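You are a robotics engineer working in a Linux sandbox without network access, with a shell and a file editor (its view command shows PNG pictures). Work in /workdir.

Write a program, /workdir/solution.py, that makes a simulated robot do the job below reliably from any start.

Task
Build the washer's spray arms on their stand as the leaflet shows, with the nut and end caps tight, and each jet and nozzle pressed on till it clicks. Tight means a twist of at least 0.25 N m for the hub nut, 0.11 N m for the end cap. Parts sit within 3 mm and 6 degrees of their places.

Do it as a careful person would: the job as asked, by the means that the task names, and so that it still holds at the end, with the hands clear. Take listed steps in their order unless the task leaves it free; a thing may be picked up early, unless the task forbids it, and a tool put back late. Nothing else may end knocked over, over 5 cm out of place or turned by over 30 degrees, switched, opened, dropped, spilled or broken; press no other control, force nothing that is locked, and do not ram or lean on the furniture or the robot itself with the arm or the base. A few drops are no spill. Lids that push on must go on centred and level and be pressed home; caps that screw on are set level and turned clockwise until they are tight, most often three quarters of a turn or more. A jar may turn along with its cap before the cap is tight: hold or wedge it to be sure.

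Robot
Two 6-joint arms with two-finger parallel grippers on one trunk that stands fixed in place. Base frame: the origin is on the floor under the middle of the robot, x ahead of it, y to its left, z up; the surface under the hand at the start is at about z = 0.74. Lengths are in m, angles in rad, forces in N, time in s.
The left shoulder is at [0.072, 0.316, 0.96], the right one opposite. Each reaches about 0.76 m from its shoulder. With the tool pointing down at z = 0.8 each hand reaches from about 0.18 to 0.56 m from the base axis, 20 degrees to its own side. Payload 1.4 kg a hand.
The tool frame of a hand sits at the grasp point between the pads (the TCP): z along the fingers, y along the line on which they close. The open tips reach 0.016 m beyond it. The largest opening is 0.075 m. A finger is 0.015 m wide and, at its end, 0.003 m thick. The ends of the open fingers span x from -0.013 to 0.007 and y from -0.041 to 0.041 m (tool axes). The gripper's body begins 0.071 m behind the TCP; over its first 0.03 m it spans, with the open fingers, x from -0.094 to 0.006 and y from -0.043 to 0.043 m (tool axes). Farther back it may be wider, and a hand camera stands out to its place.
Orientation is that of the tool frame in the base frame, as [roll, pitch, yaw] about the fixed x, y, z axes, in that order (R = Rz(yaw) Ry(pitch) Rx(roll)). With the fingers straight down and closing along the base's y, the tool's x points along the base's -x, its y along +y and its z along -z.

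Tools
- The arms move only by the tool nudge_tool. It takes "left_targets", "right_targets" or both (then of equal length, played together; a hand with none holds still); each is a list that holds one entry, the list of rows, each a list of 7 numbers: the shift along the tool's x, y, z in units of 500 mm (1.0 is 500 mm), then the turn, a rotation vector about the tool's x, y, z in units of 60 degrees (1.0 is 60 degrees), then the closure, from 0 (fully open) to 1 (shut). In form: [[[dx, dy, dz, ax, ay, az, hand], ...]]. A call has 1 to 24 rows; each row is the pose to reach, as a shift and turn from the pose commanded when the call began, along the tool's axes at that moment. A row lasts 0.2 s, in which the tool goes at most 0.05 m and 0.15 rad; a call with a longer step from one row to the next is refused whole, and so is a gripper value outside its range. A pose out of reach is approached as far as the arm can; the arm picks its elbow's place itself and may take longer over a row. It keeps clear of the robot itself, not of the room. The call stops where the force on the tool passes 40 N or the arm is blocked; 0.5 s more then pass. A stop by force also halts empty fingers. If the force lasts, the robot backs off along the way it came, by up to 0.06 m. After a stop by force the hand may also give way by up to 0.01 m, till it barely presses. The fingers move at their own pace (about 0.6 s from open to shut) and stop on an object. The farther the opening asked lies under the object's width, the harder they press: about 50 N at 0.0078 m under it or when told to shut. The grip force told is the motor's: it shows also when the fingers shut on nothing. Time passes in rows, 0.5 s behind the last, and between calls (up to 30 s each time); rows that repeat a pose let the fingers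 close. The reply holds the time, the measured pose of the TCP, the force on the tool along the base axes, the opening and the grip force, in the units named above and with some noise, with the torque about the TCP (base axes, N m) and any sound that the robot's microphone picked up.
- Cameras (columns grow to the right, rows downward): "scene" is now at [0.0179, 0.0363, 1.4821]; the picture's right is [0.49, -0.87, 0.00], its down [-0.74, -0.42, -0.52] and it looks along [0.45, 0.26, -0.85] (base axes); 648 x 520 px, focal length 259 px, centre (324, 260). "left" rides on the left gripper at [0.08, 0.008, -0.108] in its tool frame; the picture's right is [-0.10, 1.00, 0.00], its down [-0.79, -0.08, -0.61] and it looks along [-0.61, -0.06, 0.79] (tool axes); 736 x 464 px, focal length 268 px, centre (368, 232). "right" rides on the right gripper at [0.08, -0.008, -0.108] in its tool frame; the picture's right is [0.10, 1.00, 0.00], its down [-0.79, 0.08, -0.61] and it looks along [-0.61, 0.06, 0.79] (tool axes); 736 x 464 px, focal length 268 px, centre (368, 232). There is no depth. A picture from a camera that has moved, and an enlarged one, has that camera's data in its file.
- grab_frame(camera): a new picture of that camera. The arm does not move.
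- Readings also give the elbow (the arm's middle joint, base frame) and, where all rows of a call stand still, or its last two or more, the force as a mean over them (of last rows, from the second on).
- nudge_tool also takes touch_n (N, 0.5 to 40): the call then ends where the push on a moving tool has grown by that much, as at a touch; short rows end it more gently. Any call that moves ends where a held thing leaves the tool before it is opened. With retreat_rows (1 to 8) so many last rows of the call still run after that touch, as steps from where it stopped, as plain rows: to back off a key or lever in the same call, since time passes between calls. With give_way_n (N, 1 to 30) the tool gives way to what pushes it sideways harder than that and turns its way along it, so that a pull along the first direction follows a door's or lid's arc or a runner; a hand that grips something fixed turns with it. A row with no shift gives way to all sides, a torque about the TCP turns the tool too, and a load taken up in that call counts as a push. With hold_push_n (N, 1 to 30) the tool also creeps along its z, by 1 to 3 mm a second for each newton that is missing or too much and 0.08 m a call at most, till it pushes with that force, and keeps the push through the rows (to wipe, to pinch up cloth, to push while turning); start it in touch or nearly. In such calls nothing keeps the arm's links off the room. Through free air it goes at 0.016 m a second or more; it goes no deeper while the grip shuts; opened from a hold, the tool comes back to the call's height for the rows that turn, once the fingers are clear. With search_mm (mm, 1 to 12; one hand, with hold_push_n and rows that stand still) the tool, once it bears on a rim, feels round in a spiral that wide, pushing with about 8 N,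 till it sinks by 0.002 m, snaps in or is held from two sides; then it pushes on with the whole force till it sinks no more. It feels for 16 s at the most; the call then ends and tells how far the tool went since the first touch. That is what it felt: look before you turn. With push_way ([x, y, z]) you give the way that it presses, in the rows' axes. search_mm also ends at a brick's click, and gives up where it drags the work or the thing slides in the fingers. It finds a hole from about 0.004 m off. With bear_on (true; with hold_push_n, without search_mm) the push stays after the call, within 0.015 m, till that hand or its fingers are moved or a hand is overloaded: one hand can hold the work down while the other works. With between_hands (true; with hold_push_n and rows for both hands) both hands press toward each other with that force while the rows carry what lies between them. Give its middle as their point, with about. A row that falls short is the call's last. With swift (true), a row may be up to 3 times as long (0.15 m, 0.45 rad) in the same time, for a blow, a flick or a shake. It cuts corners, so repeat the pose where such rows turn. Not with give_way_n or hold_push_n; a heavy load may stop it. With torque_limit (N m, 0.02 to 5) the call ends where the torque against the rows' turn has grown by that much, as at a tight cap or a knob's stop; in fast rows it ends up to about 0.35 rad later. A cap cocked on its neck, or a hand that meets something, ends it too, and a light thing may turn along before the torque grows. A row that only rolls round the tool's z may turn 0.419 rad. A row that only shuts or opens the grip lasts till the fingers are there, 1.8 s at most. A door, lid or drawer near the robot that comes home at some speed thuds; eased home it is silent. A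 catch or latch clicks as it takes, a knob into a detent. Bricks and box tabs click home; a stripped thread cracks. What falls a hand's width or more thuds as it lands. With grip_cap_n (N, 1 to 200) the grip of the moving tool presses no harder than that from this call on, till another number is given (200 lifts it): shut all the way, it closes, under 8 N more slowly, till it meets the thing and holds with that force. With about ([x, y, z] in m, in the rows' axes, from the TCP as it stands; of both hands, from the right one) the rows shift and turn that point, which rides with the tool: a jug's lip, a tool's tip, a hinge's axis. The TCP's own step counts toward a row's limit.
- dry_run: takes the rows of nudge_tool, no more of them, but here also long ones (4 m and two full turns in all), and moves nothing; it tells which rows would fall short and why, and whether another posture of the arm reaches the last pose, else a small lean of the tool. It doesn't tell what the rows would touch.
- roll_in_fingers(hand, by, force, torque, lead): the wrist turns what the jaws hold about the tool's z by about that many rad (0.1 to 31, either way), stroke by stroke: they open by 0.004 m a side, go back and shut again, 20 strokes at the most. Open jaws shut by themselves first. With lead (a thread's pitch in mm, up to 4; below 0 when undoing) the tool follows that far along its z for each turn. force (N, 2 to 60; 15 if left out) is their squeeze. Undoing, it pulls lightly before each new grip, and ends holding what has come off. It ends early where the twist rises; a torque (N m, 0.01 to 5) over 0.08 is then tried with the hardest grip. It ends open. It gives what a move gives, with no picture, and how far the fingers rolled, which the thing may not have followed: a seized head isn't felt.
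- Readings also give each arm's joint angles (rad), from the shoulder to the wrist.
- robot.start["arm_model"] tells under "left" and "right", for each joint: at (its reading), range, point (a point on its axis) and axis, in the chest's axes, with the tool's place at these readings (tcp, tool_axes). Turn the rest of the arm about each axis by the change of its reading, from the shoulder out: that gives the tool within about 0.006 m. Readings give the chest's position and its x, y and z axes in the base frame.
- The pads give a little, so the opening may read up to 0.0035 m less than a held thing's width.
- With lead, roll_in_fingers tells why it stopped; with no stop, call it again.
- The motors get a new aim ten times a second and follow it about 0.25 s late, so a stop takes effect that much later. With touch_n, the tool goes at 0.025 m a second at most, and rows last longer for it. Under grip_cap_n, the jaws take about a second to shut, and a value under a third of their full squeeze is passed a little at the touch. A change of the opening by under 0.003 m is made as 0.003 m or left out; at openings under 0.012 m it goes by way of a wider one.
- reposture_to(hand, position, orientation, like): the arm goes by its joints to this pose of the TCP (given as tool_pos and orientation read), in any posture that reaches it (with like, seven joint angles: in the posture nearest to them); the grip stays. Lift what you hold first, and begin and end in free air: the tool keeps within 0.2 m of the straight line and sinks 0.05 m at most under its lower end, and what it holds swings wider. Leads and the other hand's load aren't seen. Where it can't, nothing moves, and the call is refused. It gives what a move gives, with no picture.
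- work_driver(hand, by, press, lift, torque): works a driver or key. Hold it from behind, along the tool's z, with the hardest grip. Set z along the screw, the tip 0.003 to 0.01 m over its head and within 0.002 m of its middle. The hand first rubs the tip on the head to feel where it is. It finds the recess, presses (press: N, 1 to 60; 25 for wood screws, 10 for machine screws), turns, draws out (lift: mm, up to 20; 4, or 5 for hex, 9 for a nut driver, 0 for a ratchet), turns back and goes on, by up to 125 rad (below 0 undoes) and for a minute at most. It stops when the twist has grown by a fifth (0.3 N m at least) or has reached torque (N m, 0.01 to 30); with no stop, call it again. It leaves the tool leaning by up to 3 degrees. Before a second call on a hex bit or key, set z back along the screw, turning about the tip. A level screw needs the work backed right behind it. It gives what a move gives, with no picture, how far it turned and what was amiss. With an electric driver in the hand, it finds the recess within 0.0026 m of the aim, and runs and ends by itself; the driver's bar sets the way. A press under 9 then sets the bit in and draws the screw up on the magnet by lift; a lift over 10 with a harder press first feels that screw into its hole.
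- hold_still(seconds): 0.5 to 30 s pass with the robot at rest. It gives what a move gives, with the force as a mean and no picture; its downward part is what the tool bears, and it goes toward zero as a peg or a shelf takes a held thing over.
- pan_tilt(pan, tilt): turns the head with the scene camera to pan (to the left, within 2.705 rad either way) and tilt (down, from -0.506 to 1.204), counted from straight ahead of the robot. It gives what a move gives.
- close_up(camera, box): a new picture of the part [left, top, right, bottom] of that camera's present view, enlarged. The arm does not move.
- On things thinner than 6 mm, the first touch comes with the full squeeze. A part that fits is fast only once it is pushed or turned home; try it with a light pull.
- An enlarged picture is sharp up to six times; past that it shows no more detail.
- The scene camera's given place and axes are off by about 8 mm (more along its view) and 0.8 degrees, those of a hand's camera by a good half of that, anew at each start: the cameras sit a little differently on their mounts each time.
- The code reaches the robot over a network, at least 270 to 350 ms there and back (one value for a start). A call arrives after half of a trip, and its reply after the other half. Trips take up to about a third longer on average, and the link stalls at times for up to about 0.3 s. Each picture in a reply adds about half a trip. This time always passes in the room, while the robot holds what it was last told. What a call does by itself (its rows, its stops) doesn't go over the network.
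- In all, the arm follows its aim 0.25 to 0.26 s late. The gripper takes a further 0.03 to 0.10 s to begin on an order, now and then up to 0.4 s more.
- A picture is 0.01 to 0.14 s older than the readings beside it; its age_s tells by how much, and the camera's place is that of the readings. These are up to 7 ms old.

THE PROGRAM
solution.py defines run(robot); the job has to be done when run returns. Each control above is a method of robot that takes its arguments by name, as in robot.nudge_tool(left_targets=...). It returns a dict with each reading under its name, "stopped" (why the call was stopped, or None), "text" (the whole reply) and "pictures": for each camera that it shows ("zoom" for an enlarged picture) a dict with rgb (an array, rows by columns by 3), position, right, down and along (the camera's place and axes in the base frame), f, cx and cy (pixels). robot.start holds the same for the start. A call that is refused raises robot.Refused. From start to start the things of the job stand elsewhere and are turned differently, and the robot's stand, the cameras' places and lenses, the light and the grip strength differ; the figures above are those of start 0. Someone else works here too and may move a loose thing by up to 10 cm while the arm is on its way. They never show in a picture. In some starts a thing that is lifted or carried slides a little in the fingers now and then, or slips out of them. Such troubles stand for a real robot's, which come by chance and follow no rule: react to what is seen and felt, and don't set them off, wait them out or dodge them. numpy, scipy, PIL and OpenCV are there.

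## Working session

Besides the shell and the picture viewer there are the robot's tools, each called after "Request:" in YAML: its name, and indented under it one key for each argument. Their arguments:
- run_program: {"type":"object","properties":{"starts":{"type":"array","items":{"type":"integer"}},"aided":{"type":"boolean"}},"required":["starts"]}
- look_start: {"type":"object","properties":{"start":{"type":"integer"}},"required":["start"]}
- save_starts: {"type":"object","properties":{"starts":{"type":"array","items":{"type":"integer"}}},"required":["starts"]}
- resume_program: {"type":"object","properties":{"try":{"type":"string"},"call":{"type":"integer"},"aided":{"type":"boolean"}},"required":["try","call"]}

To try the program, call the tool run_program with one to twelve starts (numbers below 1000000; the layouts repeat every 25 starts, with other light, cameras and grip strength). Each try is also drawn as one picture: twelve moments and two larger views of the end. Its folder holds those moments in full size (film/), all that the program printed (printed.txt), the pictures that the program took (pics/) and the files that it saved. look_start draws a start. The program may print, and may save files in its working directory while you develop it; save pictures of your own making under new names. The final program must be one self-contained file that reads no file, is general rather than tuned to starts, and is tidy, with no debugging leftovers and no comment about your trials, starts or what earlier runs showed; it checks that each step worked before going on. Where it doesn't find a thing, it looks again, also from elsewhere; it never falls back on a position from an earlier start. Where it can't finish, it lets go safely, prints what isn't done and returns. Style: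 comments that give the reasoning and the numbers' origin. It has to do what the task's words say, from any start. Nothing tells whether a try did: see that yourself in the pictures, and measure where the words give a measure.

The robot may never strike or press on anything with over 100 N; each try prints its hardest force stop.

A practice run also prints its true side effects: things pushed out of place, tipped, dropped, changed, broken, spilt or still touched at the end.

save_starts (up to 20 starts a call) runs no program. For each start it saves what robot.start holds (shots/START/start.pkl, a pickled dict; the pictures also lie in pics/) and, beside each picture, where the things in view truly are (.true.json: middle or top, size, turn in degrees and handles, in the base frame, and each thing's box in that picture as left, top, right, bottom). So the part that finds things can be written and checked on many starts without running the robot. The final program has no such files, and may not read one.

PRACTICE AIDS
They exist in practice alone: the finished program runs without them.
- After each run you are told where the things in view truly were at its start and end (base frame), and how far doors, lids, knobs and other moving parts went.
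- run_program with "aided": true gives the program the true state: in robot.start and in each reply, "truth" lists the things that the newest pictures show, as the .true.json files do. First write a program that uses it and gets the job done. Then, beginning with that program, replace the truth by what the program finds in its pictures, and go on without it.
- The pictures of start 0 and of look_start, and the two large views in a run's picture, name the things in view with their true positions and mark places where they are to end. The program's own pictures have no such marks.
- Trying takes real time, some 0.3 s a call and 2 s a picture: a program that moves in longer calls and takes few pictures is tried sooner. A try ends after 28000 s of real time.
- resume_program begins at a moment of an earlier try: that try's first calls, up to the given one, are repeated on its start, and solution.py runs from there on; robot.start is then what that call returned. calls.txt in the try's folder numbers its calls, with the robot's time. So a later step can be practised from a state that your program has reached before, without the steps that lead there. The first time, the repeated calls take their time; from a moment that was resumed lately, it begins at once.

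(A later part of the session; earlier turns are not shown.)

Request:
run_program:
  starts: [30,32,34,35,36,37,38,40,41,42,43,44]
  aided: true

```text
start 30: the program ran to its end; ended at 1988 s after 946 calls; force stops 0; side effects: none; picture: runs/041_start30/film.png
truly, at the start (base frame, m): arm stand middle [0.54, 0.125, 0.802], turned 171.0 degrees; bearing ring middle [0.553, 0.5, 0.752], turned 37.0 degrees; wash arm middle [0.545, 0.34, 0.772], turned 0.0 degrees; arm spacer middle [0.575, -0.296, 0.757], turned -57.0 degrees; rinse arm middle [0.538, -0.085, 0.763], turned 179.0 degrees; thrust washer middle [0.505, -0.25, 0.76], turned -90.0 degrees; hub nut middle [0.31, -0.058, 0.75], turned -53.0 degrees; end cap middle [0.234, 0.425, 0.75], turned 101.0 degrees; end cap middle [0.422, 0.443, 0.757], turned -139.0 degrees; wash jet middle [0.311, 0.316, 0.749], turned -32.0 degrees; wash jet middle [0.47, 0.405, 0.757], turned -90.0 degrees; wash jet middle [0.53, 0.405, 0.757], turned -90.0 degrees; rinse nozzle middle [0.361, -0.141, 0.749], turned 12.0 degrees; rinse nozzle middle [0.47, -0.18, 0.757], turned -90.0 degrees; rinse nozzle middle [0.562, -0.182, 0.757], turned -121.0 degrees; rinse nozzle middle [0.613, -0.237, 0.757], turned 108.0 degrees
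truly, at the end (base frame, m): arm stand middle [0.363, 0.122, 0.802], turned -154.0 degrees; bearing ring middle [0.362, 0.122, 0.784], turned 36.0 degrees; wash arm middle [0.363, 0.122, 0.804], turned 24.0 degrees; arm spacer middle [0.362, 0.121, 0.818], turned -15.0 degrees; rinse arm middle [0.363, 0.122, 0.838], turned 114.0 degrees; thrust washer middle [0.364, 0.122, 0.843], turned -18.0 degrees; hub nut middle [0.363, 0.122, 0.855], turned -120.0 degrees; end cap middle [0.224, 0.06, 0.818], turned -7.0 degrees; end cap middle [0.502, 0.183, 0.818], turned 173.0 degrees; wash jet middle [0.453, 0.161, 0.818], turned -109.0 degrees; wash jet middle [0.411, 0.143, 0.818], turned -65.0 degrees; wash jet middle [0.316, 0.1, 0.818], turned 21.0 degrees; wash jet middle [0.274, 0.082, 0.818], turned 3.0 degrees; rinse nozzle middle [0.315, 0.229, 0.851], turned -58.0 degrees; rinse nozzle middle [0.338, 0.178, 0.851], turned -13.0 degrees; rinse nozzle middle [0.389, 0.065, 0.851], turned -92.0 degrees
Setback: no hand can get at the rinse arm
Setback: the fingers missed the rinse arm
Setback: the end cap does not go on
done

start 32: the program ran to its end; ended at 1671 s after 792 calls; force stops 0; side effects: none; picture: runs/041_start32/film.png
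truly, at the start (base frame, m): arm stand middle [0.526, -0.193, 0.802], turned -114.0 degrees; bearing ring middle [0.613, 0.228, 0.752], turned 32.0 degrees; wash arm middle [0.545, 0.04, 0.772], turned 0.0 degrees; arm spacer middle [0.619, -0.545, 0.757], turned 32.0 degrees; rinse arm middle [0.545, -0.42, 0.768], turned 0.0 degrees; thrust washer middle [0.505, -0.55, 0.76], turned -90.0 degrees; hub nut middle [0.371, -0.579, 0.758], turned 167.0 degrees; end cap middle [0.41, 0.17, 0.757], turned -90.0 degrees; end cap middle [0.475, 0.17, 0.757], turned -90.0 degrees; wash jet middle [0.26, 0.163, 0.749], turned -80.0 degrees; wash jet middle [0.474, 0.091, 0.757], turned -178.0 degrees; wash jet middle [0.492, -0.008, 0.749], turned 86.0 degrees; wash jet middle [0.711, 0.192, 0.757], turned 168.0 degrees; rinse nozzle middle [0.362, -0.359, 0.749], turned -40.0 degrees; rinse nozzle middle [0.546, -0.51, 0.757], turned -58.0 degrees; rinse nozzle middle [0.485, -0.466, 0.757], turned 8.0 degrees
truly, at the end (base frame, m): arm stand middle [0.356, -0.189, 0.802], turned -114.0 degrees; bearing ring middle [0.357, -0.188, 0.784], turned 34.0 degrees; wash arm middle [0.355, -0.189, 0.804], turned 65.0 degrees; arm spacer middle [0.355, -0.19, 0.818], turned 118.0 degrees; rinse arm middle [0.356, -0.189, 0.838], turned -26.0 degrees; thrust washer middle [0.356, -0.189, 0.843], turned -50.0 degrees; hub nut middle [0.356, -0.189, 0.855], turned 129.0 degrees; end cap middle [0.292, -0.328, 0.818], turned 128.0 degrees; end cap middle [0.419, -0.051, 0.818], turned -118.0 degrees; wash jet middle [0.377, -0.142, 0.818], turned 160.0 degrees; wash jet middle [0.334, -0.237, 0.818], turned -157.0 degrees; wash jet middle [0.315, -0.278, 0.818], turned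 108.0 degrees; wash jet middle [0.396, -0.1, 0.818], turned 109.0 degrees; rinse nozzle middle [0.462, -0.241, 0.851], turned 6.0 degrees; rinse nozzle middle [0.3, -0.162, 0.851], turned -65.0 degrees; rinse nozzle middle [0.412, -0.216, 0.851], turned 18.0 degrees
done

start 34: the program ran to its end; ended at 1994 s after 960 calls; force stops 0; side effects: none; picture: runs/041_start34/film.png
truly, at the start (base frame, m): arm stand middle [0.48, 0.163, 0.802], turned -68.0 degrees; bearing ring middle [0.634, 0.577, 0.752], turned 135.0 degrees; wash arm middle [0.545, 0.44, 0.772], turned 0.0 degrees; arm spacer middle [0.656, -0.173, 0.757], turned 60.0 degrees; rinse arm middle [0.545, -0.02, 0.768], turned 0.0 degrees; thrust washer middle [0.505, -0.15, 0.76], turned -90.0 degrees; hub nut middle [0.391, -0.127, 0.758], turned -91.0 degrees; end cap middle [0.234, 0.48, 0.75], turned -48.0 degrees; end cap middle [0.475, 0.57, 0.757], turned -90.0 degrees; wash jet middle [0.366, 0.371, 0.749], turned -13.0 degrees; wash jet middle [0.494, 0.51, 0.757], turned 60.0 degrees; wash jet middle [0.53, 0.505, 0.757], turned -90.0 degrees; wash jet middle [0.489, 0.642, 0.75], turned 178.0 degrees; rinse nozzle middle [0.427, -0.179, 0.757], turned 10.0 degrees; rinse nozzle middle [0.47, -0.08, 0.757], turned -90.0 degrees; rinse nozzle middle [0.549, -0.093, 0.757], turned 108.0 degrees
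truly, at the end (base frame, m): arm stand middle [0.364, 0.196, 0.802], turned -69.0 degrees; bearing ring middle [0.364, 0.196, 0.784], turned 147.0 degrees; wash arm middle [0.364, 0.196, 0.804], turned -70.0 degrees; rinse arm middle [0.364, 0.196, 0.838], turned 19.0 degrees; thrust washer middle [0.364, 0.196, 0.843], turned 37.0 degrees; hub nut middle [0.364, 0.196, 0.855], turned -69.0 degrees; end cap middle [0.417, 0.053, 0.818], turned -119.0 degrees; end cap middle [0.311, 0.339, 0.818], turned 172.0 degrees; wash jet middle [0.398, 0.104, 0.818], turned 23.0 degrees; wash jet middle [0.382, 0.147, 0.818], turned 24.0 degrees; wash jet middle [0.346, 0.245, 0.818], turned 84.0 degrees; wash jet middle [0.33, 0.288, 0.818], turned -90.0 degrees; rinse nozzle middle [0.305, 0.176, 0.851], turned -10.0 degrees; rinse nozzle middle [0.476, 0.234, 0.851], turned -55.0 degrees; rinse nozzle middle [0.423, 0.216, 0.851], turned 92.0 degrees; rinse nozzle middle [0.252, 0.158, 0.851], turned 19.0 degrees
Setback: the right arm was stopped on its way
Setback: the left arm was stopped on its way
Setback: the left arm was stopped on its way
done

start 35: the program ran to its end; ended at 1854 s after 896 calls; force stops 0; side effects: none; picture: runs/041_start35/film.png
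truly, at the start (base frame, m): arm stand middle [0.463, 0.146, 0.802], turned 18.0 degrees; bearing ring middle [0.643, 0.547, 0.752], turned -105.0 degrees; wash arm middle [0.545, 0.39, 0.772], turned 0.0 degrees; arm spacer middle [0.729, -0.158, 0.755], turned -141.0 degrees; rinse arm middle [0.545, -0.07, 0.768], turned 0.0 degrees; thrust washer middle [0.505, -0.2, 0.76], turned -90.0 degrees; hub nut middle [0.343, -0.078, 0.75], turned -6.0 degrees; end cap middle [0.224, 0.411, 0.75], turned 1.0 degrees; end cap middle [0.475, 0.52, 0.757], turned -90.0 degrees; wash jet middle [0.253, 0.469, 0.749], turned -170.0 degrees; wash jet middle [0.47, 0.455, 0.757], turned -90.0 degrees; wash jet middle [0.53, 0.455, 0.757], turned -90.0 degrees; wash jet middle [0.567, 0.618, 0.749], turned 81.0 degrees; rinse nozzle middle [0.442, -0.026, 0.749], turned -173.0 degrees; rinse nozzle middle [0.492, -0.159, 0.757], turned -71.0 degrees; rinse nozzle middle [0.555, -0.153, 0.757], turned -168.0 degrees
truly, at the end (base frame, m): arm stand middle [0.36, 0.187, 0.802], turned 39.0 degrees; bearing ring middle [0.359, 0.189, 0.784], turned 148.0 degrees; wash arm middle [0.36, 0.187, 0.804], turned 36.0 degrees; arm spacer middle [0.361, 0.186, 0.818], turned -4.0 degrees; rinse arm middle [0.36, 0.187, 0.838], turned -54.0 degrees; thrust washer middle [0.361, 0.187, 0.843], turned -1.0 degrees; hub nut middle [0.36, 0.187, 0.855], turned -70.0 degrees; end cap middle [0.237, 0.098, 0.819], turned 82.0 degrees; end cap middle [0.483, 0.277, 0.818], turned -79.0 degrees; wash jet middle [0.281, 0.129, 0.818], turned 65.0 degrees; wash jet middle [0.318, 0.157, 0.818], turned 148.0 degrees; wash jet middle [0.402, 0.218, 0.818], turned 9.0 degrees; wash jet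 middle [0.439, 0.245, 0.818], turned -40.0 degrees; rinse nozzle middle [0.429, 0.092, 0.851], turned -130.0 degrees; rinse nozzle middle [0.397, 0.137, 0.851], turned -12.0 degrees; rinse nozzle middle [0.324, 0.238, 0.851], turned -107.0 degrees
done

start 36: the program ran to its end; ended at 1718 s after 817 calls; force stops 0; side effects: none; picture: runs/041_start36/film.png
truly, at the start (base frame, m): arm stand middle [0.498, 0.087, 0.802], turned -73.0 degrees; bearing ring middle [0.574, 0.472, 0.752], turned 135.0 degrees; wash arm middle [0.495, 0.289, 0.765], turned 171.0 degrees; arm spacer middle [0.585, -0.25, 0.757], turned 41.0 degrees; rinse arm middle [0.537, -0.115, 0.768], turned 1.0 degrees; thrust washer middle [0.5, -0.246, 0.76], turned -89.0 degrees; hub nut middle [0.398, -0.267, 0.758], turned 30.0 degrees; end cap middle [0.41, 0.47, 0.757], turned -90.0 degrees; end cap middle [0.437, 0.399, 0.757], turned -134.0 degrees; wash jet middle [0.281, 0.385, 0.749], turned -60.0 degrees; wash jet middle [0.513, 0.401, 0.757], turned -53.0 degrees; wash jet middle [0.646, 0.418, 0.757], turned 54.0 degrees; rinse nozzle middle [0.379, -0.135, 0.757], turned 176.0 degrees; rinse nozzle middle [0.511, -0.17, 0.757], turned 174.0 degrees; rinse nozzle middle [0.574, -0.166, 0.757], turned 115.0 degrees
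truly, at the end (base frame, m): arm stand middle [0.333, 0.101, 0.802], turned -68.0 degrees; bearing ring middle [0.333, 0.102, 0.784], turned 160.0 degrees; wash arm middle [0.333, 0.101, 0.804], turned 111.0 degrees; arm spacer middle [0.334, 0.1, 0.818], turned 145.0 degrees; rinse arm middle [0.333, 0.101, 0.838], turned 20.0 degrees; thrust washer middle [0.333, 0.101, 0.843], turned -45.0 degrees; hub nut middle [0.333, 0.101, 0.855], turned 59.0 degrees; end cap middle [0.279, 0.243, 0.819], turned -91.0 degrees; end cap middle [0.388, -0.041, 0.818], turned 134.0 degrees; wash jet middle [0.368, 0.009, 0.818], turned 156.0 degrees; wash jet middle [0.314, 0.149, 0.818], turned -2.0 degrees; wash jet middle [0.352, 0.052, 0.818], turned -46.0 degrees; wash jet middle [0.298, 0.192, 0.818], turned -56.0 degrees; rinse nozzle middle [0.445, 0.141, 0.851], turned -151.0 degrees; rinse nozzle middle [0.392, 0.122, 0.851], turned -162.0 degrees; rinse nozzle middle [0.275, 0.08, 0.851], turned 158.0 degrees
Setback: the bearing ring has been moved
done

start 37: the program ran to its end; ended at 1878 s after 895 calls; force stops 0; side effects: none; picture: runs/041_start37/film.png
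truly, at the start (base frame, m): arm stand middle [0.526, -0.184, 0.802], turned -50.0 degrees; bearing ring middle [0.69, 0.235, 0.75], turned -53.0 degrees; wash arm middle [0.545, 0.04, 0.772], turned 0.0 degrees; arm spacer middle [0.63, -0.491, 0.757], turned 48.0 degrees; rinse arm middle [0.551, -0.379, 0.76], turned -179.0 degrees; thrust washer middle [0.505, -0.55, 0.76], turned -90.0 degrees; hub nut middle [0.453, -0.547, 0.758], turned -82.0 degrees; end cap middle [0.41, 0.17, 0.757], turned -90.0 degrees; end cap middle [0.475, 0.17, 0.757], turned -90.0 degrees; wash jet middle [0.333, 0.168, 0.749], turned 164.0 degrees; wash jet middle [0.47, 0.105, 0.757], turned -90.0 degrees; wash jet middle [0.53, 0.105, 0.757], turned -90.0 degrees; wash jet middle [0.634, 0.118, 0.757], turned 126.0 degrees; rinse nozzle middle [0.389, -0.551, 0.757], turned -74.0 degrees; rinse nozzle middle [0.47, -0.48, 0.757], turned -90.0 degrees; rinse nozzle middle [0.54, -0.451, 0.757], turned -115.0 degrees
truly, at the end (base frame, m): arm stand middle [0.362, -0.176, 0.802], turned -49.0 degrees; bearing ring middle [0.364, -0.176, 0.784], turned -104.0 degrees; wash arm middle [0.363, -0.175, 0.804], turned -50.0 degrees; arm spacer middle [0.362, -0.176, 0.818], turned 137.0 degrees; rinse arm middle [0.363, -0.176, 0.838], turned -141.0 degrees; hub nut middle [0.362, -0.176, 0.855], turned -137.0 degrees; end cap middle [0.265, -0.059, 0.818], turned -119.0 degrees; end cap middle [0.46, -0.292, 0.819], turned -67.0 degrees; wash jet middle [0.329, -0.135, 0.818], turned -12.0 degrees; wash jet middle [0.426, -0.251, 0.818], turned 175.0 degrees; wash jet middle [0.396, -0.215, 0.818], turned -26.0 degrees; wash jet middle [0.3, -0.1, 0.818], turned 33.0 degrees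; rinse nozzle middle [0.314, -0.214, 0.851], turned -114.0 degrees; rinse nozzle middle [0.411, -0.137, 0.851], turned -34.0 degrees; rinse nozzle middle [0.455, -0.102, 0.851], turned -73.0 degrees; rinse nozzle middle [0.271, -0.25, 0.851], turned -22.0 degrees
done

start 38: the program ran to its end; ended at 2109 s after 1019 calls; force stops 0; side effects: none; picture: runs/041_start38/film.png
truly, at the start (base frame, m): arm stand middle [0.51, -0.185, 0.802], turned 125.0 degrees; bearing ring middle [0.546, 0.227, 0.752], turned 123.0 degrees; wash arm middle [0.545, 0.04, 0.772], turned 0.0 degrees; arm spacer middle [0.709, -0.524, 0.757], turned -9.0 degrees; rinse arm middle [0.545, -0.42, 0.768], turned 0.0 degrees; thrust washer middle [0.505, -0.55, 0.76], turned -90.0 degrees; hub nut middle [0.326, -0.535, 0.75], turned -149.0 degrees; end cap middle [0.41, 0.17, 0.757], turned -90.0 degrees; end cap middle [0.475, 0.17, 0.757], turned -90.0 degrees; wash jet middle [0.42, -0.034, 0.749], turned 54.0 degrees; wash jet middle [0.47, 0.105, 0.757], turned -90.0 degrees; wash jet middle [0.53, 0.105, 0.757], turned -90.0 degrees; wash jet middle [0.732, 0.144, 0.752], turned 152.0 degrees; rinse nozzle middle [0.357, -0.362, 0.749], turned 54.0 degrees; rinse nozzle middle [0.496, -0.486, 0.757], turned -30.0 degrees; spray arm jet board middle [0.545, 0.115, 0.748], turned -90.0 degrees
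truly, at the end (base frame, m): arm stand middle [0.337, -0.209, 0.802], turned 124.0 degrees; bearing ring middle [0.337, -0.21, 0.784], turned 138.0 degrees; wash arm middle [0.337, -0.209, 0.804], turned -57.0 degrees; arm spacer middle [0.336, -0.21, 0.818], turned 71.0 degrees; rinse arm middle [0.337, -0.209, 0.838], turned 32.0 degrees; thrust washer middle [0.337, -0.209, 0.843], turned -50.0 degrees; hub nut middle [0.337, -0.209, 0.855], turned 173.0 degrees; end cap middle [0.421, -0.336, 0.818], turned 166.0 degrees; end cap middle [0.254, -0.082, 0.818], turned -136.0 degrees; wash jet middle [0.391, -0.291, 0.818], turned 37.0 degrees; wash jet middle [0.366, -0.252, 0.818], turned -43.0 degrees; wash jet middle [0.309, -0.166, 0.818], turned -116.0 degrees; wash jet middle [0.284, -0.127, 0.818], turned -58.0 degrees; rinse nozzle middle [0.437, -0.146, 0.851], turned 28.0 degrees; rinse nozzle middle [0.39, -0.175, 0.851], turned 17.0 degrees; rinse nozzle middle [0.285, -0.241, 0.851], turned 75.0 degrees
Setback: the nozzle has been moved
done

start 40: the program ran to its end; ended at 1869 s after 927 calls; force stops 0; side effects: none; picture: runs/041_start40/film.png
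truly, at the start (base frame, m): arm stand middle [0.526, 0.137, 0.802], turned 37.0 degrees; bearing ring middle [0.664, 0.507, 0.752], turned -101.0 degrees; wash arm middle [0.545, 0.34, 0.772], turned 0.0 degrees; arm spacer middle [0.73, -0.2, 0.755], turned -115.0 degrees; rinse arm middle [0.545, -0.12, 0.768], turned 0.0 degrees; thrust washer middle [0.505, -0.25, 0.76], turned -90.0 degrees; hub nut middle [0.336, -0.245, 0.75], turned 94.0 degrees; end cap middle [0.41, 0.47, 0.757], turned -90.0 degrees; end cap middle [0.475, 0.47, 0.757], turned -90.0 degrees; wash jet middle [0.288, 0.443, 0.749], turned 29.0 degrees; wash jet middle [0.489, 0.398, 0.757], turned 68.0 degrees; wash jet middle [0.53, 0.405, 0.757], turned -90.0 degrees; wash jet middle [0.571, 0.488, 0.757], turned 15.0 degrees; rinse nozzle middle [0.394, -0.23, 0.757], turned 79.0 degrees; rinse nozzle middle [0.47, -0.18, 0.757], turned -90.0 degrees; rinse nozzle middle [0.507, -0.165, 0.757], turned 22.0 degrees
truly, at the end (base frame, m): arm stand middle [0.357, 0.145, 0.802], turned 47.0 degrees; bearing ring middle [0.358, 0.145, 0.784], turned 153.0 degrees; wash arm middle [0.356, 0.145, 0.804], turned 45.0 degrees; arm spacer middle [0.356, 0.146, 0.818], turned 96.0 degrees; rinse arm middle [0.357, 0.145, 0.838], turned 134.0 degrees; thrust washer middle [0.356, 0.146, 0.843], turned -69.0 degrees; hub nut middle [0.357, 0.145, 0.855], turned 119.0 degrees; end cap middle [0.249, 0.038, 0.818], turned 176.0 degrees; end cap middle [0.464, 0.252, 0.818], turned -115.0 degrees; wash jet middle [0.287, 0.076, 0.818], turned 33.0 degrees; wash jet middle [0.319, 0.108, 0.818], turned 101.0 degrees; wash jet middle [0.393, 0.181, 0.818], turned -150.0 degrees; wash jet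 middle [0.426, 0.214, 0.818], turned 9.0 degrees; rinse nozzle middle [0.313, 0.189, 0.851], turned 75.0 degrees; rinse nozzle middle [0.4, 0.101, 0.851], turned -113.0 degrees; rinse nozzle middle [0.439, 0.06, 0.851], turned 58.0 degrees
done

start 41: the program ran to its end; ended at 1869 s after 880 calls; force stops 0; side effects: none; picture: runs/041_start41/film.png
truly, at the start (base frame, m): arm stand middle [0.552, 0.101, 0.802], turned 45.0 degrees; bearing ring middle [0.628, 0.51, 0.752], turned 31.0 degrees; wash arm middle [0.545, 0.34, 0.772], turned 0.0 degrees; arm spacer middle [0.481, -0.315, 0.755], turned -112.0 degrees; rinse arm middle [0.545, -0.12, 0.768], turned 0.0 degrees; thrust washer middle [0.505, -0.25, 0.76], turned -90.0 degrees; hub nut middle [0.357, -0.091, 0.753], turned 47.0 degrees; end cap middle [0.409, 0.496, 0.757], turned 89.0 degrees; end cap middle [0.475, 0.47, 0.757], turned -90.0 degrees; wash jet middle [0.371, 0.437, 0.757], turned 145.0 degrees; wash jet middle [0.47, 0.405, 0.757], turned -90.0 degrees; wash jet middle [0.53, 0.405, 0.757], turned -90.0 degrees; wash jet middle [0.486, 0.544, 0.749], turned -180.0 degrees; rinse nozzle middle [0.36, -0.28, 0.747], turned 91.0 degrees; rinse nozzle middle [0.47, -0.18, 0.757], turned -90.0 degrees; rinse nozzle middle [0.558, -0.201, 0.757], turned -136.0 degrees
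truly, at the end (base frame, m): arm stand middle [0.353, 0.122, 0.802], turned 50.0 degrees; bearing ring middle [0.354, 0.124, 0.784], turned -74.0 degrees; wash arm middle [0.353, 0.122, 0.804], turned 49.0 degrees; arm spacer middle [0.353, 0.121, 0.818], turned -18.0 degrees; rinse arm middle [0.353, 0.122, 0.838], turned 138.0 degrees; thrust washer middle [0.354, 0.122, 0.843], turned -68.0 degrees; hub nut middle [0.353, 0.122, 0.855], turned -76.0 degrees; end cap middle [0.453, 0.236, 0.818], turned 8.0 degrees; end cap middle [0.253, 0.008, 0.818], turned -159.0 degrees; wash jet middle [0.289, 0.048, 0.818], turned 158.0 degrees; wash jet middle [0.319, 0.083, 0.818], turned 45.0 degrees; wash jet middle [0.388, 0.161, 0.818], turned -131.0 degrees; wash jet middle [0.418, 0.196, 0.818], turned 147.0 degrees; rinse nozzle middle [0.308, 0.164, 0.851], turned 83.0 degrees; rinse nozzle middle [0.44, 0.043, 0.851], turned -76.0 degrees; rinse nozzle middle [0.399, 0.08, 0.851], turned -108.0 degrees
Setback: the spacer has been moved
done

start 42: the program ran to its end; ended at 1081 s after 440 calls; force stops 0; side effects: none; picture: runs/041_start42/film.png
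truly, at the start (base frame, m): arm stand middle [0.542, 0.146, 0.802], turned -158.0 degrees; bearing ring middle [0.523, 0.532, 0.751], turned -99.0 degrees; wash arm middle [0.545, 0.34, 0.772], turned 0.0 degrees; arm spacer middle [0.729, -0.187, 0.755], turned -41.0 degrees; rinse arm middle [0.535, -0.087, 0.762], turned 26.0 degrees; thrust washer middle [0.505, -0.25, 0.76], turned -90.0 degrees; hub nut middle [0.341, -0.043, 0.75], turned 104.0 degrees; end cap middle [0.41, 0.47, 0.757], turned -90.0 degrees; end cap middle [0.475, 0.47, 0.757], turned -90.0 degrees; wash jet middle [0.41, 0.405, 0.757], turned -90.0 degrees; wash jet middle [0.47, 0.405, 0.757], turned -90.0 degrees; wash jet middle [0.53, 0.405, 0.757], turned -90.0 degrees; wash jet middle [0.585, 0.495, 0.757], turned 125.0 degrees; rinse nozzle middle [0.463, -0.258, 0.757], turned -56.0 degrees; rinse nozzle middle [0.515, -0.212, 0.757], turned 85.0 degrees; rinse nozzle middle [0.564, -0.221, 0.757], turned -46.0 degrees
truly, at the end (base frame, m): arm stand middle [0.384, 0.158, 0.802], turned -148.0 degrees; wash arm middle [0.384, 0.158, 0.804], turned 32.0 degrees; arm spacer middle [0.384, 0.159, 0.818], turned 115.0 degrees; thrust washer middle [0.505, -0.25, 0.76], turned -90.0 degrees; hub nut middle [0.341, -0.043, 0.75], turned 104.0 degrees; end cap middle [0.41, 0.47, 0.757], turned -90.0 degrees; end cap middle [0.475, 0.47, 0.757], turned -90.0 degrees; wash jet middle [0.41, 0.405, 0.757], turned -90.0 degrees; wash jet middle [0.47, 0.405, 0.757], turned -90.0 degrees; wash jet middle [0.53, 0.405, 0.757], turned -90.0 degrees; wash jet middle [0.585, 0.495, 0.757], turned 125.0 degrees; rinse nozzle middle [0.463, -0.258, 0.757], turned -56.0 degrees; rinse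 nozzle middle [0.515, -0.212, 0.757], turned 85.0 degrees; rinse nozzle middle [0.564, -0.221, 0.757], turned -46.0 degrees; rinse nozzle middle [0.624, -0.267, 0.757], turned -99.0 degrees
Setback: the rinse arm has been moved
Setback: the fingers missed the rinse arm
Setback: the rinse arm has been moved
Setback: the rinse arm is not where it was
Setback: the rinse arm is not where it was
Setback: no hand can get at the rinse arm
Setback: no hand can get at the rinse arm
Not done: too many setbacks 3

start 43: the program ran to its end; ended at 1957 s after 948 calls; force stops 0; side effects: none; picture: runs/041_start43/film.png
truly, at the start (base frame, m): arm stand middle [0.543, 0.085, 0.802], turned 55.0 degrees; bearing ring middle [0.558, 0.439, 0.752], turned 142.0 degrees; wash arm middle [0.545, 0.29, 0.772], turned 0.0 degrees; arm spacer middle [0.718, -0.273, 0.757], turned 147.0 degrees; rinse arm middle [0.545, -0.17, 0.768], turned 0.0 degrees; thrust washer middle [0.505, -0.3, 0.76], turned -90.0 degrees; hub nut middle [0.334, -0.291, 0.75], turned -50.0 degrees; end cap middle [0.382, 0.424, 0.757], turned -48.0 degrees; end cap middle [0.475, 0.42, 0.757], turned -90.0 degrees; wash jet middle [0.385, 0.353, 0.757], turned -60.0 degrees; wash jet middle [0.47, 0.355, 0.757], turned -90.0 degrees; wash jet middle [0.53, 0.355, 0.757], turned -90.0 degrees; wash jet middle [0.717, 0.352, 0.757], turned -98.0 degrees; rinse nozzle middle [0.398, -0.102, 0.749], turned 28.0 degrees; rinse nozzle middle [0.58, -0.241, 0.757], turned 122.0 degrees; rinse nozzle middle [0.545, -0.237, 0.757], turned -32.0 degrees
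truly, at the end (base frame, m): arm stand middle [0.387, 0.087, 0.802], turned 46.0 degrees; bearing ring middle [0.388, 0.088, 0.784], turned 52.0 degrees; wash arm middle [0.387, 0.087, 0.804], turned 45.0 degrees; arm spacer middle [0.387, 0.086, 0.818], turned -140.0 degrees; rinse arm middle [0.387, 0.087, 0.838], turned 134.0 degrees; thrust washer middle [0.387, 0.086, 0.843], turned -35.0 degrees; hub nut middle [0.387, 0.087, 0.855], turned 172.0 degrees; end cap middle [0.279, -0.02, 0.818], turned -121.0 degrees; end cap middle [0.496, 0.193, 0.819], turned -104.0 degrees; wash jet middle [0.317, 0.018, 0.818], turned -130.0 degrees; wash jet middle [0.35, 0.05, 0.818], turned -150.0 degrees; wash jet middle [0.424, 0.123, 0.818], turned -105.0 degrees; wash jet middle [0.457, 0.155, 0.818], turned -165.0 degrees; rinse nozzle middle [0.469, 0.002, 0.851], turned -22.0 degrees; rinse nozzle middle [0.345, 0.132, 0.851], turned 162.0 degrees; rinse nozzle middle [0.431, 0.042, 0.851], turned -6.0 degrees
Setback: the left arm was stopped under its load
Setback: the fingers missed the rinse arm
Setback: the fingers missed the rinse arm
Setback: the fingers missed the rinse arm
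done

start 44: the program ran to its end; ended at 1632 s after 782 calls; force stops 0; side effects: none; picture: runs/041_start44/film.png
truly, at the start (base frame, m): arm stand middle [0.511, 0.15, 0.802], turned -140.0 degrees; bearing ring middle [0.561, 0.518, 0.752], turned -86.0 degrees; wash arm middle [0.545, 0.34, 0.772], turned 0.0 degrees; arm spacer middle [0.618, -0.31, 0.756], turned -100.0 degrees; rinse arm middle [0.545, -0.118, 0.768], turned -2.0 degrees; thrust washer middle [0.501, -0.246, 0.76], turned -92.0 degrees; hub nut middle [0.317, -0.113, 0.75], turned 6.0 degrees; end cap middle [0.248, 0.394, 0.75], turned -75.0 degrees; end cap middle [0.475, 0.47, 0.757], turned -90.0 degrees; wash jet middle [0.261, 0.278, 0.749], turned 106.0 degrees; wash jet middle [0.47, 0.405, 0.757], turned -90.0 degrees; wash jet middle [0.509, 0.407, 0.757], turned 169.0 degrees; wash jet middle [0.623, 0.502, 0.757], turned -132.0 degrees; rinse nozzle middle [0.376, -0.192, 0.757], turned 107.0 degrees; rinse nozzle middle [0.558, -0.186, 0.757], turned -171.0 degrees; rinse nozzle middle [0.528, -0.177, 0.757], turned -92.0 degrees
truly, at the end (base frame, m): arm stand middle [0.373, 0.127, 0.802], turned -135.0 degrees; bearing ring middle [0.372, 0.128, 0.784], turned 167.0 degrees; wash arm middle [0.373, 0.127, 0.804], turned 43.0 degrees; arm spacer middle [0.372, 0.126, 0.818], turned 9.0 degrees; rinse arm middle [0.373, 0.127, 0.838], turned -47.0 degrees; thrust washer middle [0.373, 0.127, 0.843], turned -88.0 degrees; hub nut middle [0.373, 0.127, 0.855], turned -59.0 degrees; end cap middle [0.261, 0.024, 0.818], turned 135.0 degrees; end cap middle [0.484, 0.23, 0.819], turned -38.0 degrees; wash jet middle [0.301, 0.06, 0.818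], turned -58.0 degrees; wash jet middle [0.334, 0.092, 0.818], turned -150.0 degrees; wash jet middle [0.411, 0.162, 0.818], turned -125.0 degrees; wash jet middle [0.444, 0.194, 0.818], turned 146.0 degrees; rinse nozzle middle [0.415, 0.082, 0.851], turned -125.0 degrees; rinse nozzle middle [0.331, 0.173, 0.851], turned -126.0 degrees; rinse nozzle middle [0.453, 0.04, 0.851], turned -62.0 degrees
done
```

```bash
cd /workdir/src; ls; wc -l *.py | tail -30; cat f.sh s.sh mk.sh build.sh
```

```text
a_geo.py
b_vis.py
build.sh
c_parts.py
d_arm.py
dbg.py
e_plan.py
ed.py
f.sh
f_cal.py
fake.py
g_find.py
h_bench.py
harness.py
i_hands.py
j_mount.py
k_survey.py
l_job.py
lay.py
lint.py
m.py
mk.sh
o.sh
q_run.py
r1.py
r2.py
r3.py
r4.py
replay.py
s.sh
shp.py
shp2.py
sv.py
t1.py
t10.py
t11.py
t12.py
t13.py
t14.py
t15.py
t16.py
t17.py
t18.py
t19.py
t2.py
t20.py
t21.py
t22.py
t23.py
t24.py
t25.py
t26.py
t27.py
t28.py
t29.py
t3.py
t30.py
t31.py
t32.py
t33.py
t34.py
t35.py
t36.py
t37.py
t38.py
t39.py
t4.py
t40.py
t41.py
t42.py
t43.py
t44.py
t45.py
t46.py
t47.py
t48.py
t49.py
t5.py
t50.py
t51.py
t52.py
t53.py
t54.py
t55.py
t56.py
t57.py
t58.py
t59.py
t6.py
t60.py
t61.py
t62.py
t63.py
t64.py
t65.py
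t66.py
t67.py
t68.py
t69.py
t7.py
t70.py
t71.py
t8.py
t9.py
w.txt
w1.txt
w2.txt
x_truth.py
y_e10.py
y_e11.py
y_e12.py
y_e13.py
y_e14.py
y_e15.py
y_e7.py
y_e8.py
y_e9.py
y_p1.py
y_run.py
y_s1.py
z_exp.py
    15 t60.py
    28 t61.py
     5 t62.py
    29 t63.py
    22 t64.py
    11 t65.py
    16 t66.py
     6 t67.py
    15 t68.py
     9 t69.py
    17 t7.py
     8 t70.py
    14 t71.py
    19 t8.py
    10 t9.py
    21 x_truth.py
    74 y_e10.py
    67 y_e11.py
    74 y_e12.py
    74 y_e13.py
    69 y_e14.py
    22 y_e15.py
    45 y_e7.py
    31 y_e8.py
    31 y_e9.py
    17 y_p1.py
    18 y_run.py
    22 y_s1.py
    36 z_exp.py
  4626 total
#!/bin/bash
# f.sh run start lines [extra exclusions]
sed -n $3p /workdir/runs/$1_start$2/out.txt | sed 's/  */ /g' | grep -v "locate\|cand \|flat \|True \[\|found \|torque_limit\|board ${4:+\|$4}" | cut -c1-${W:-170}
#!/bin/bash
cd /workdir/runs; for d in $1_start*; do echo "== $d"; grep -n "SETBACK\|REFUSED\|NOT ON\|stopped\|out of reach\| rake \|thud\|Error" $d/out.txt | grep -v "torque" | sed 's/  */ /g; s/[(]\(.[a-z_]*.\), [0-9]*[)]/\1/g' | tr -d "'" | cut -c1-${W:-200}; done
#!/bin/bash
cd /workdir/src; ./build.sh [a-p]_*.py harness.py "$@"
#!/bin/bash
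cd /workdir/src; cat "$@" | grep -v '^from [a-z]_[a-z]* import \*' > ../solution.py; python -m py_compile ../solution.py
```

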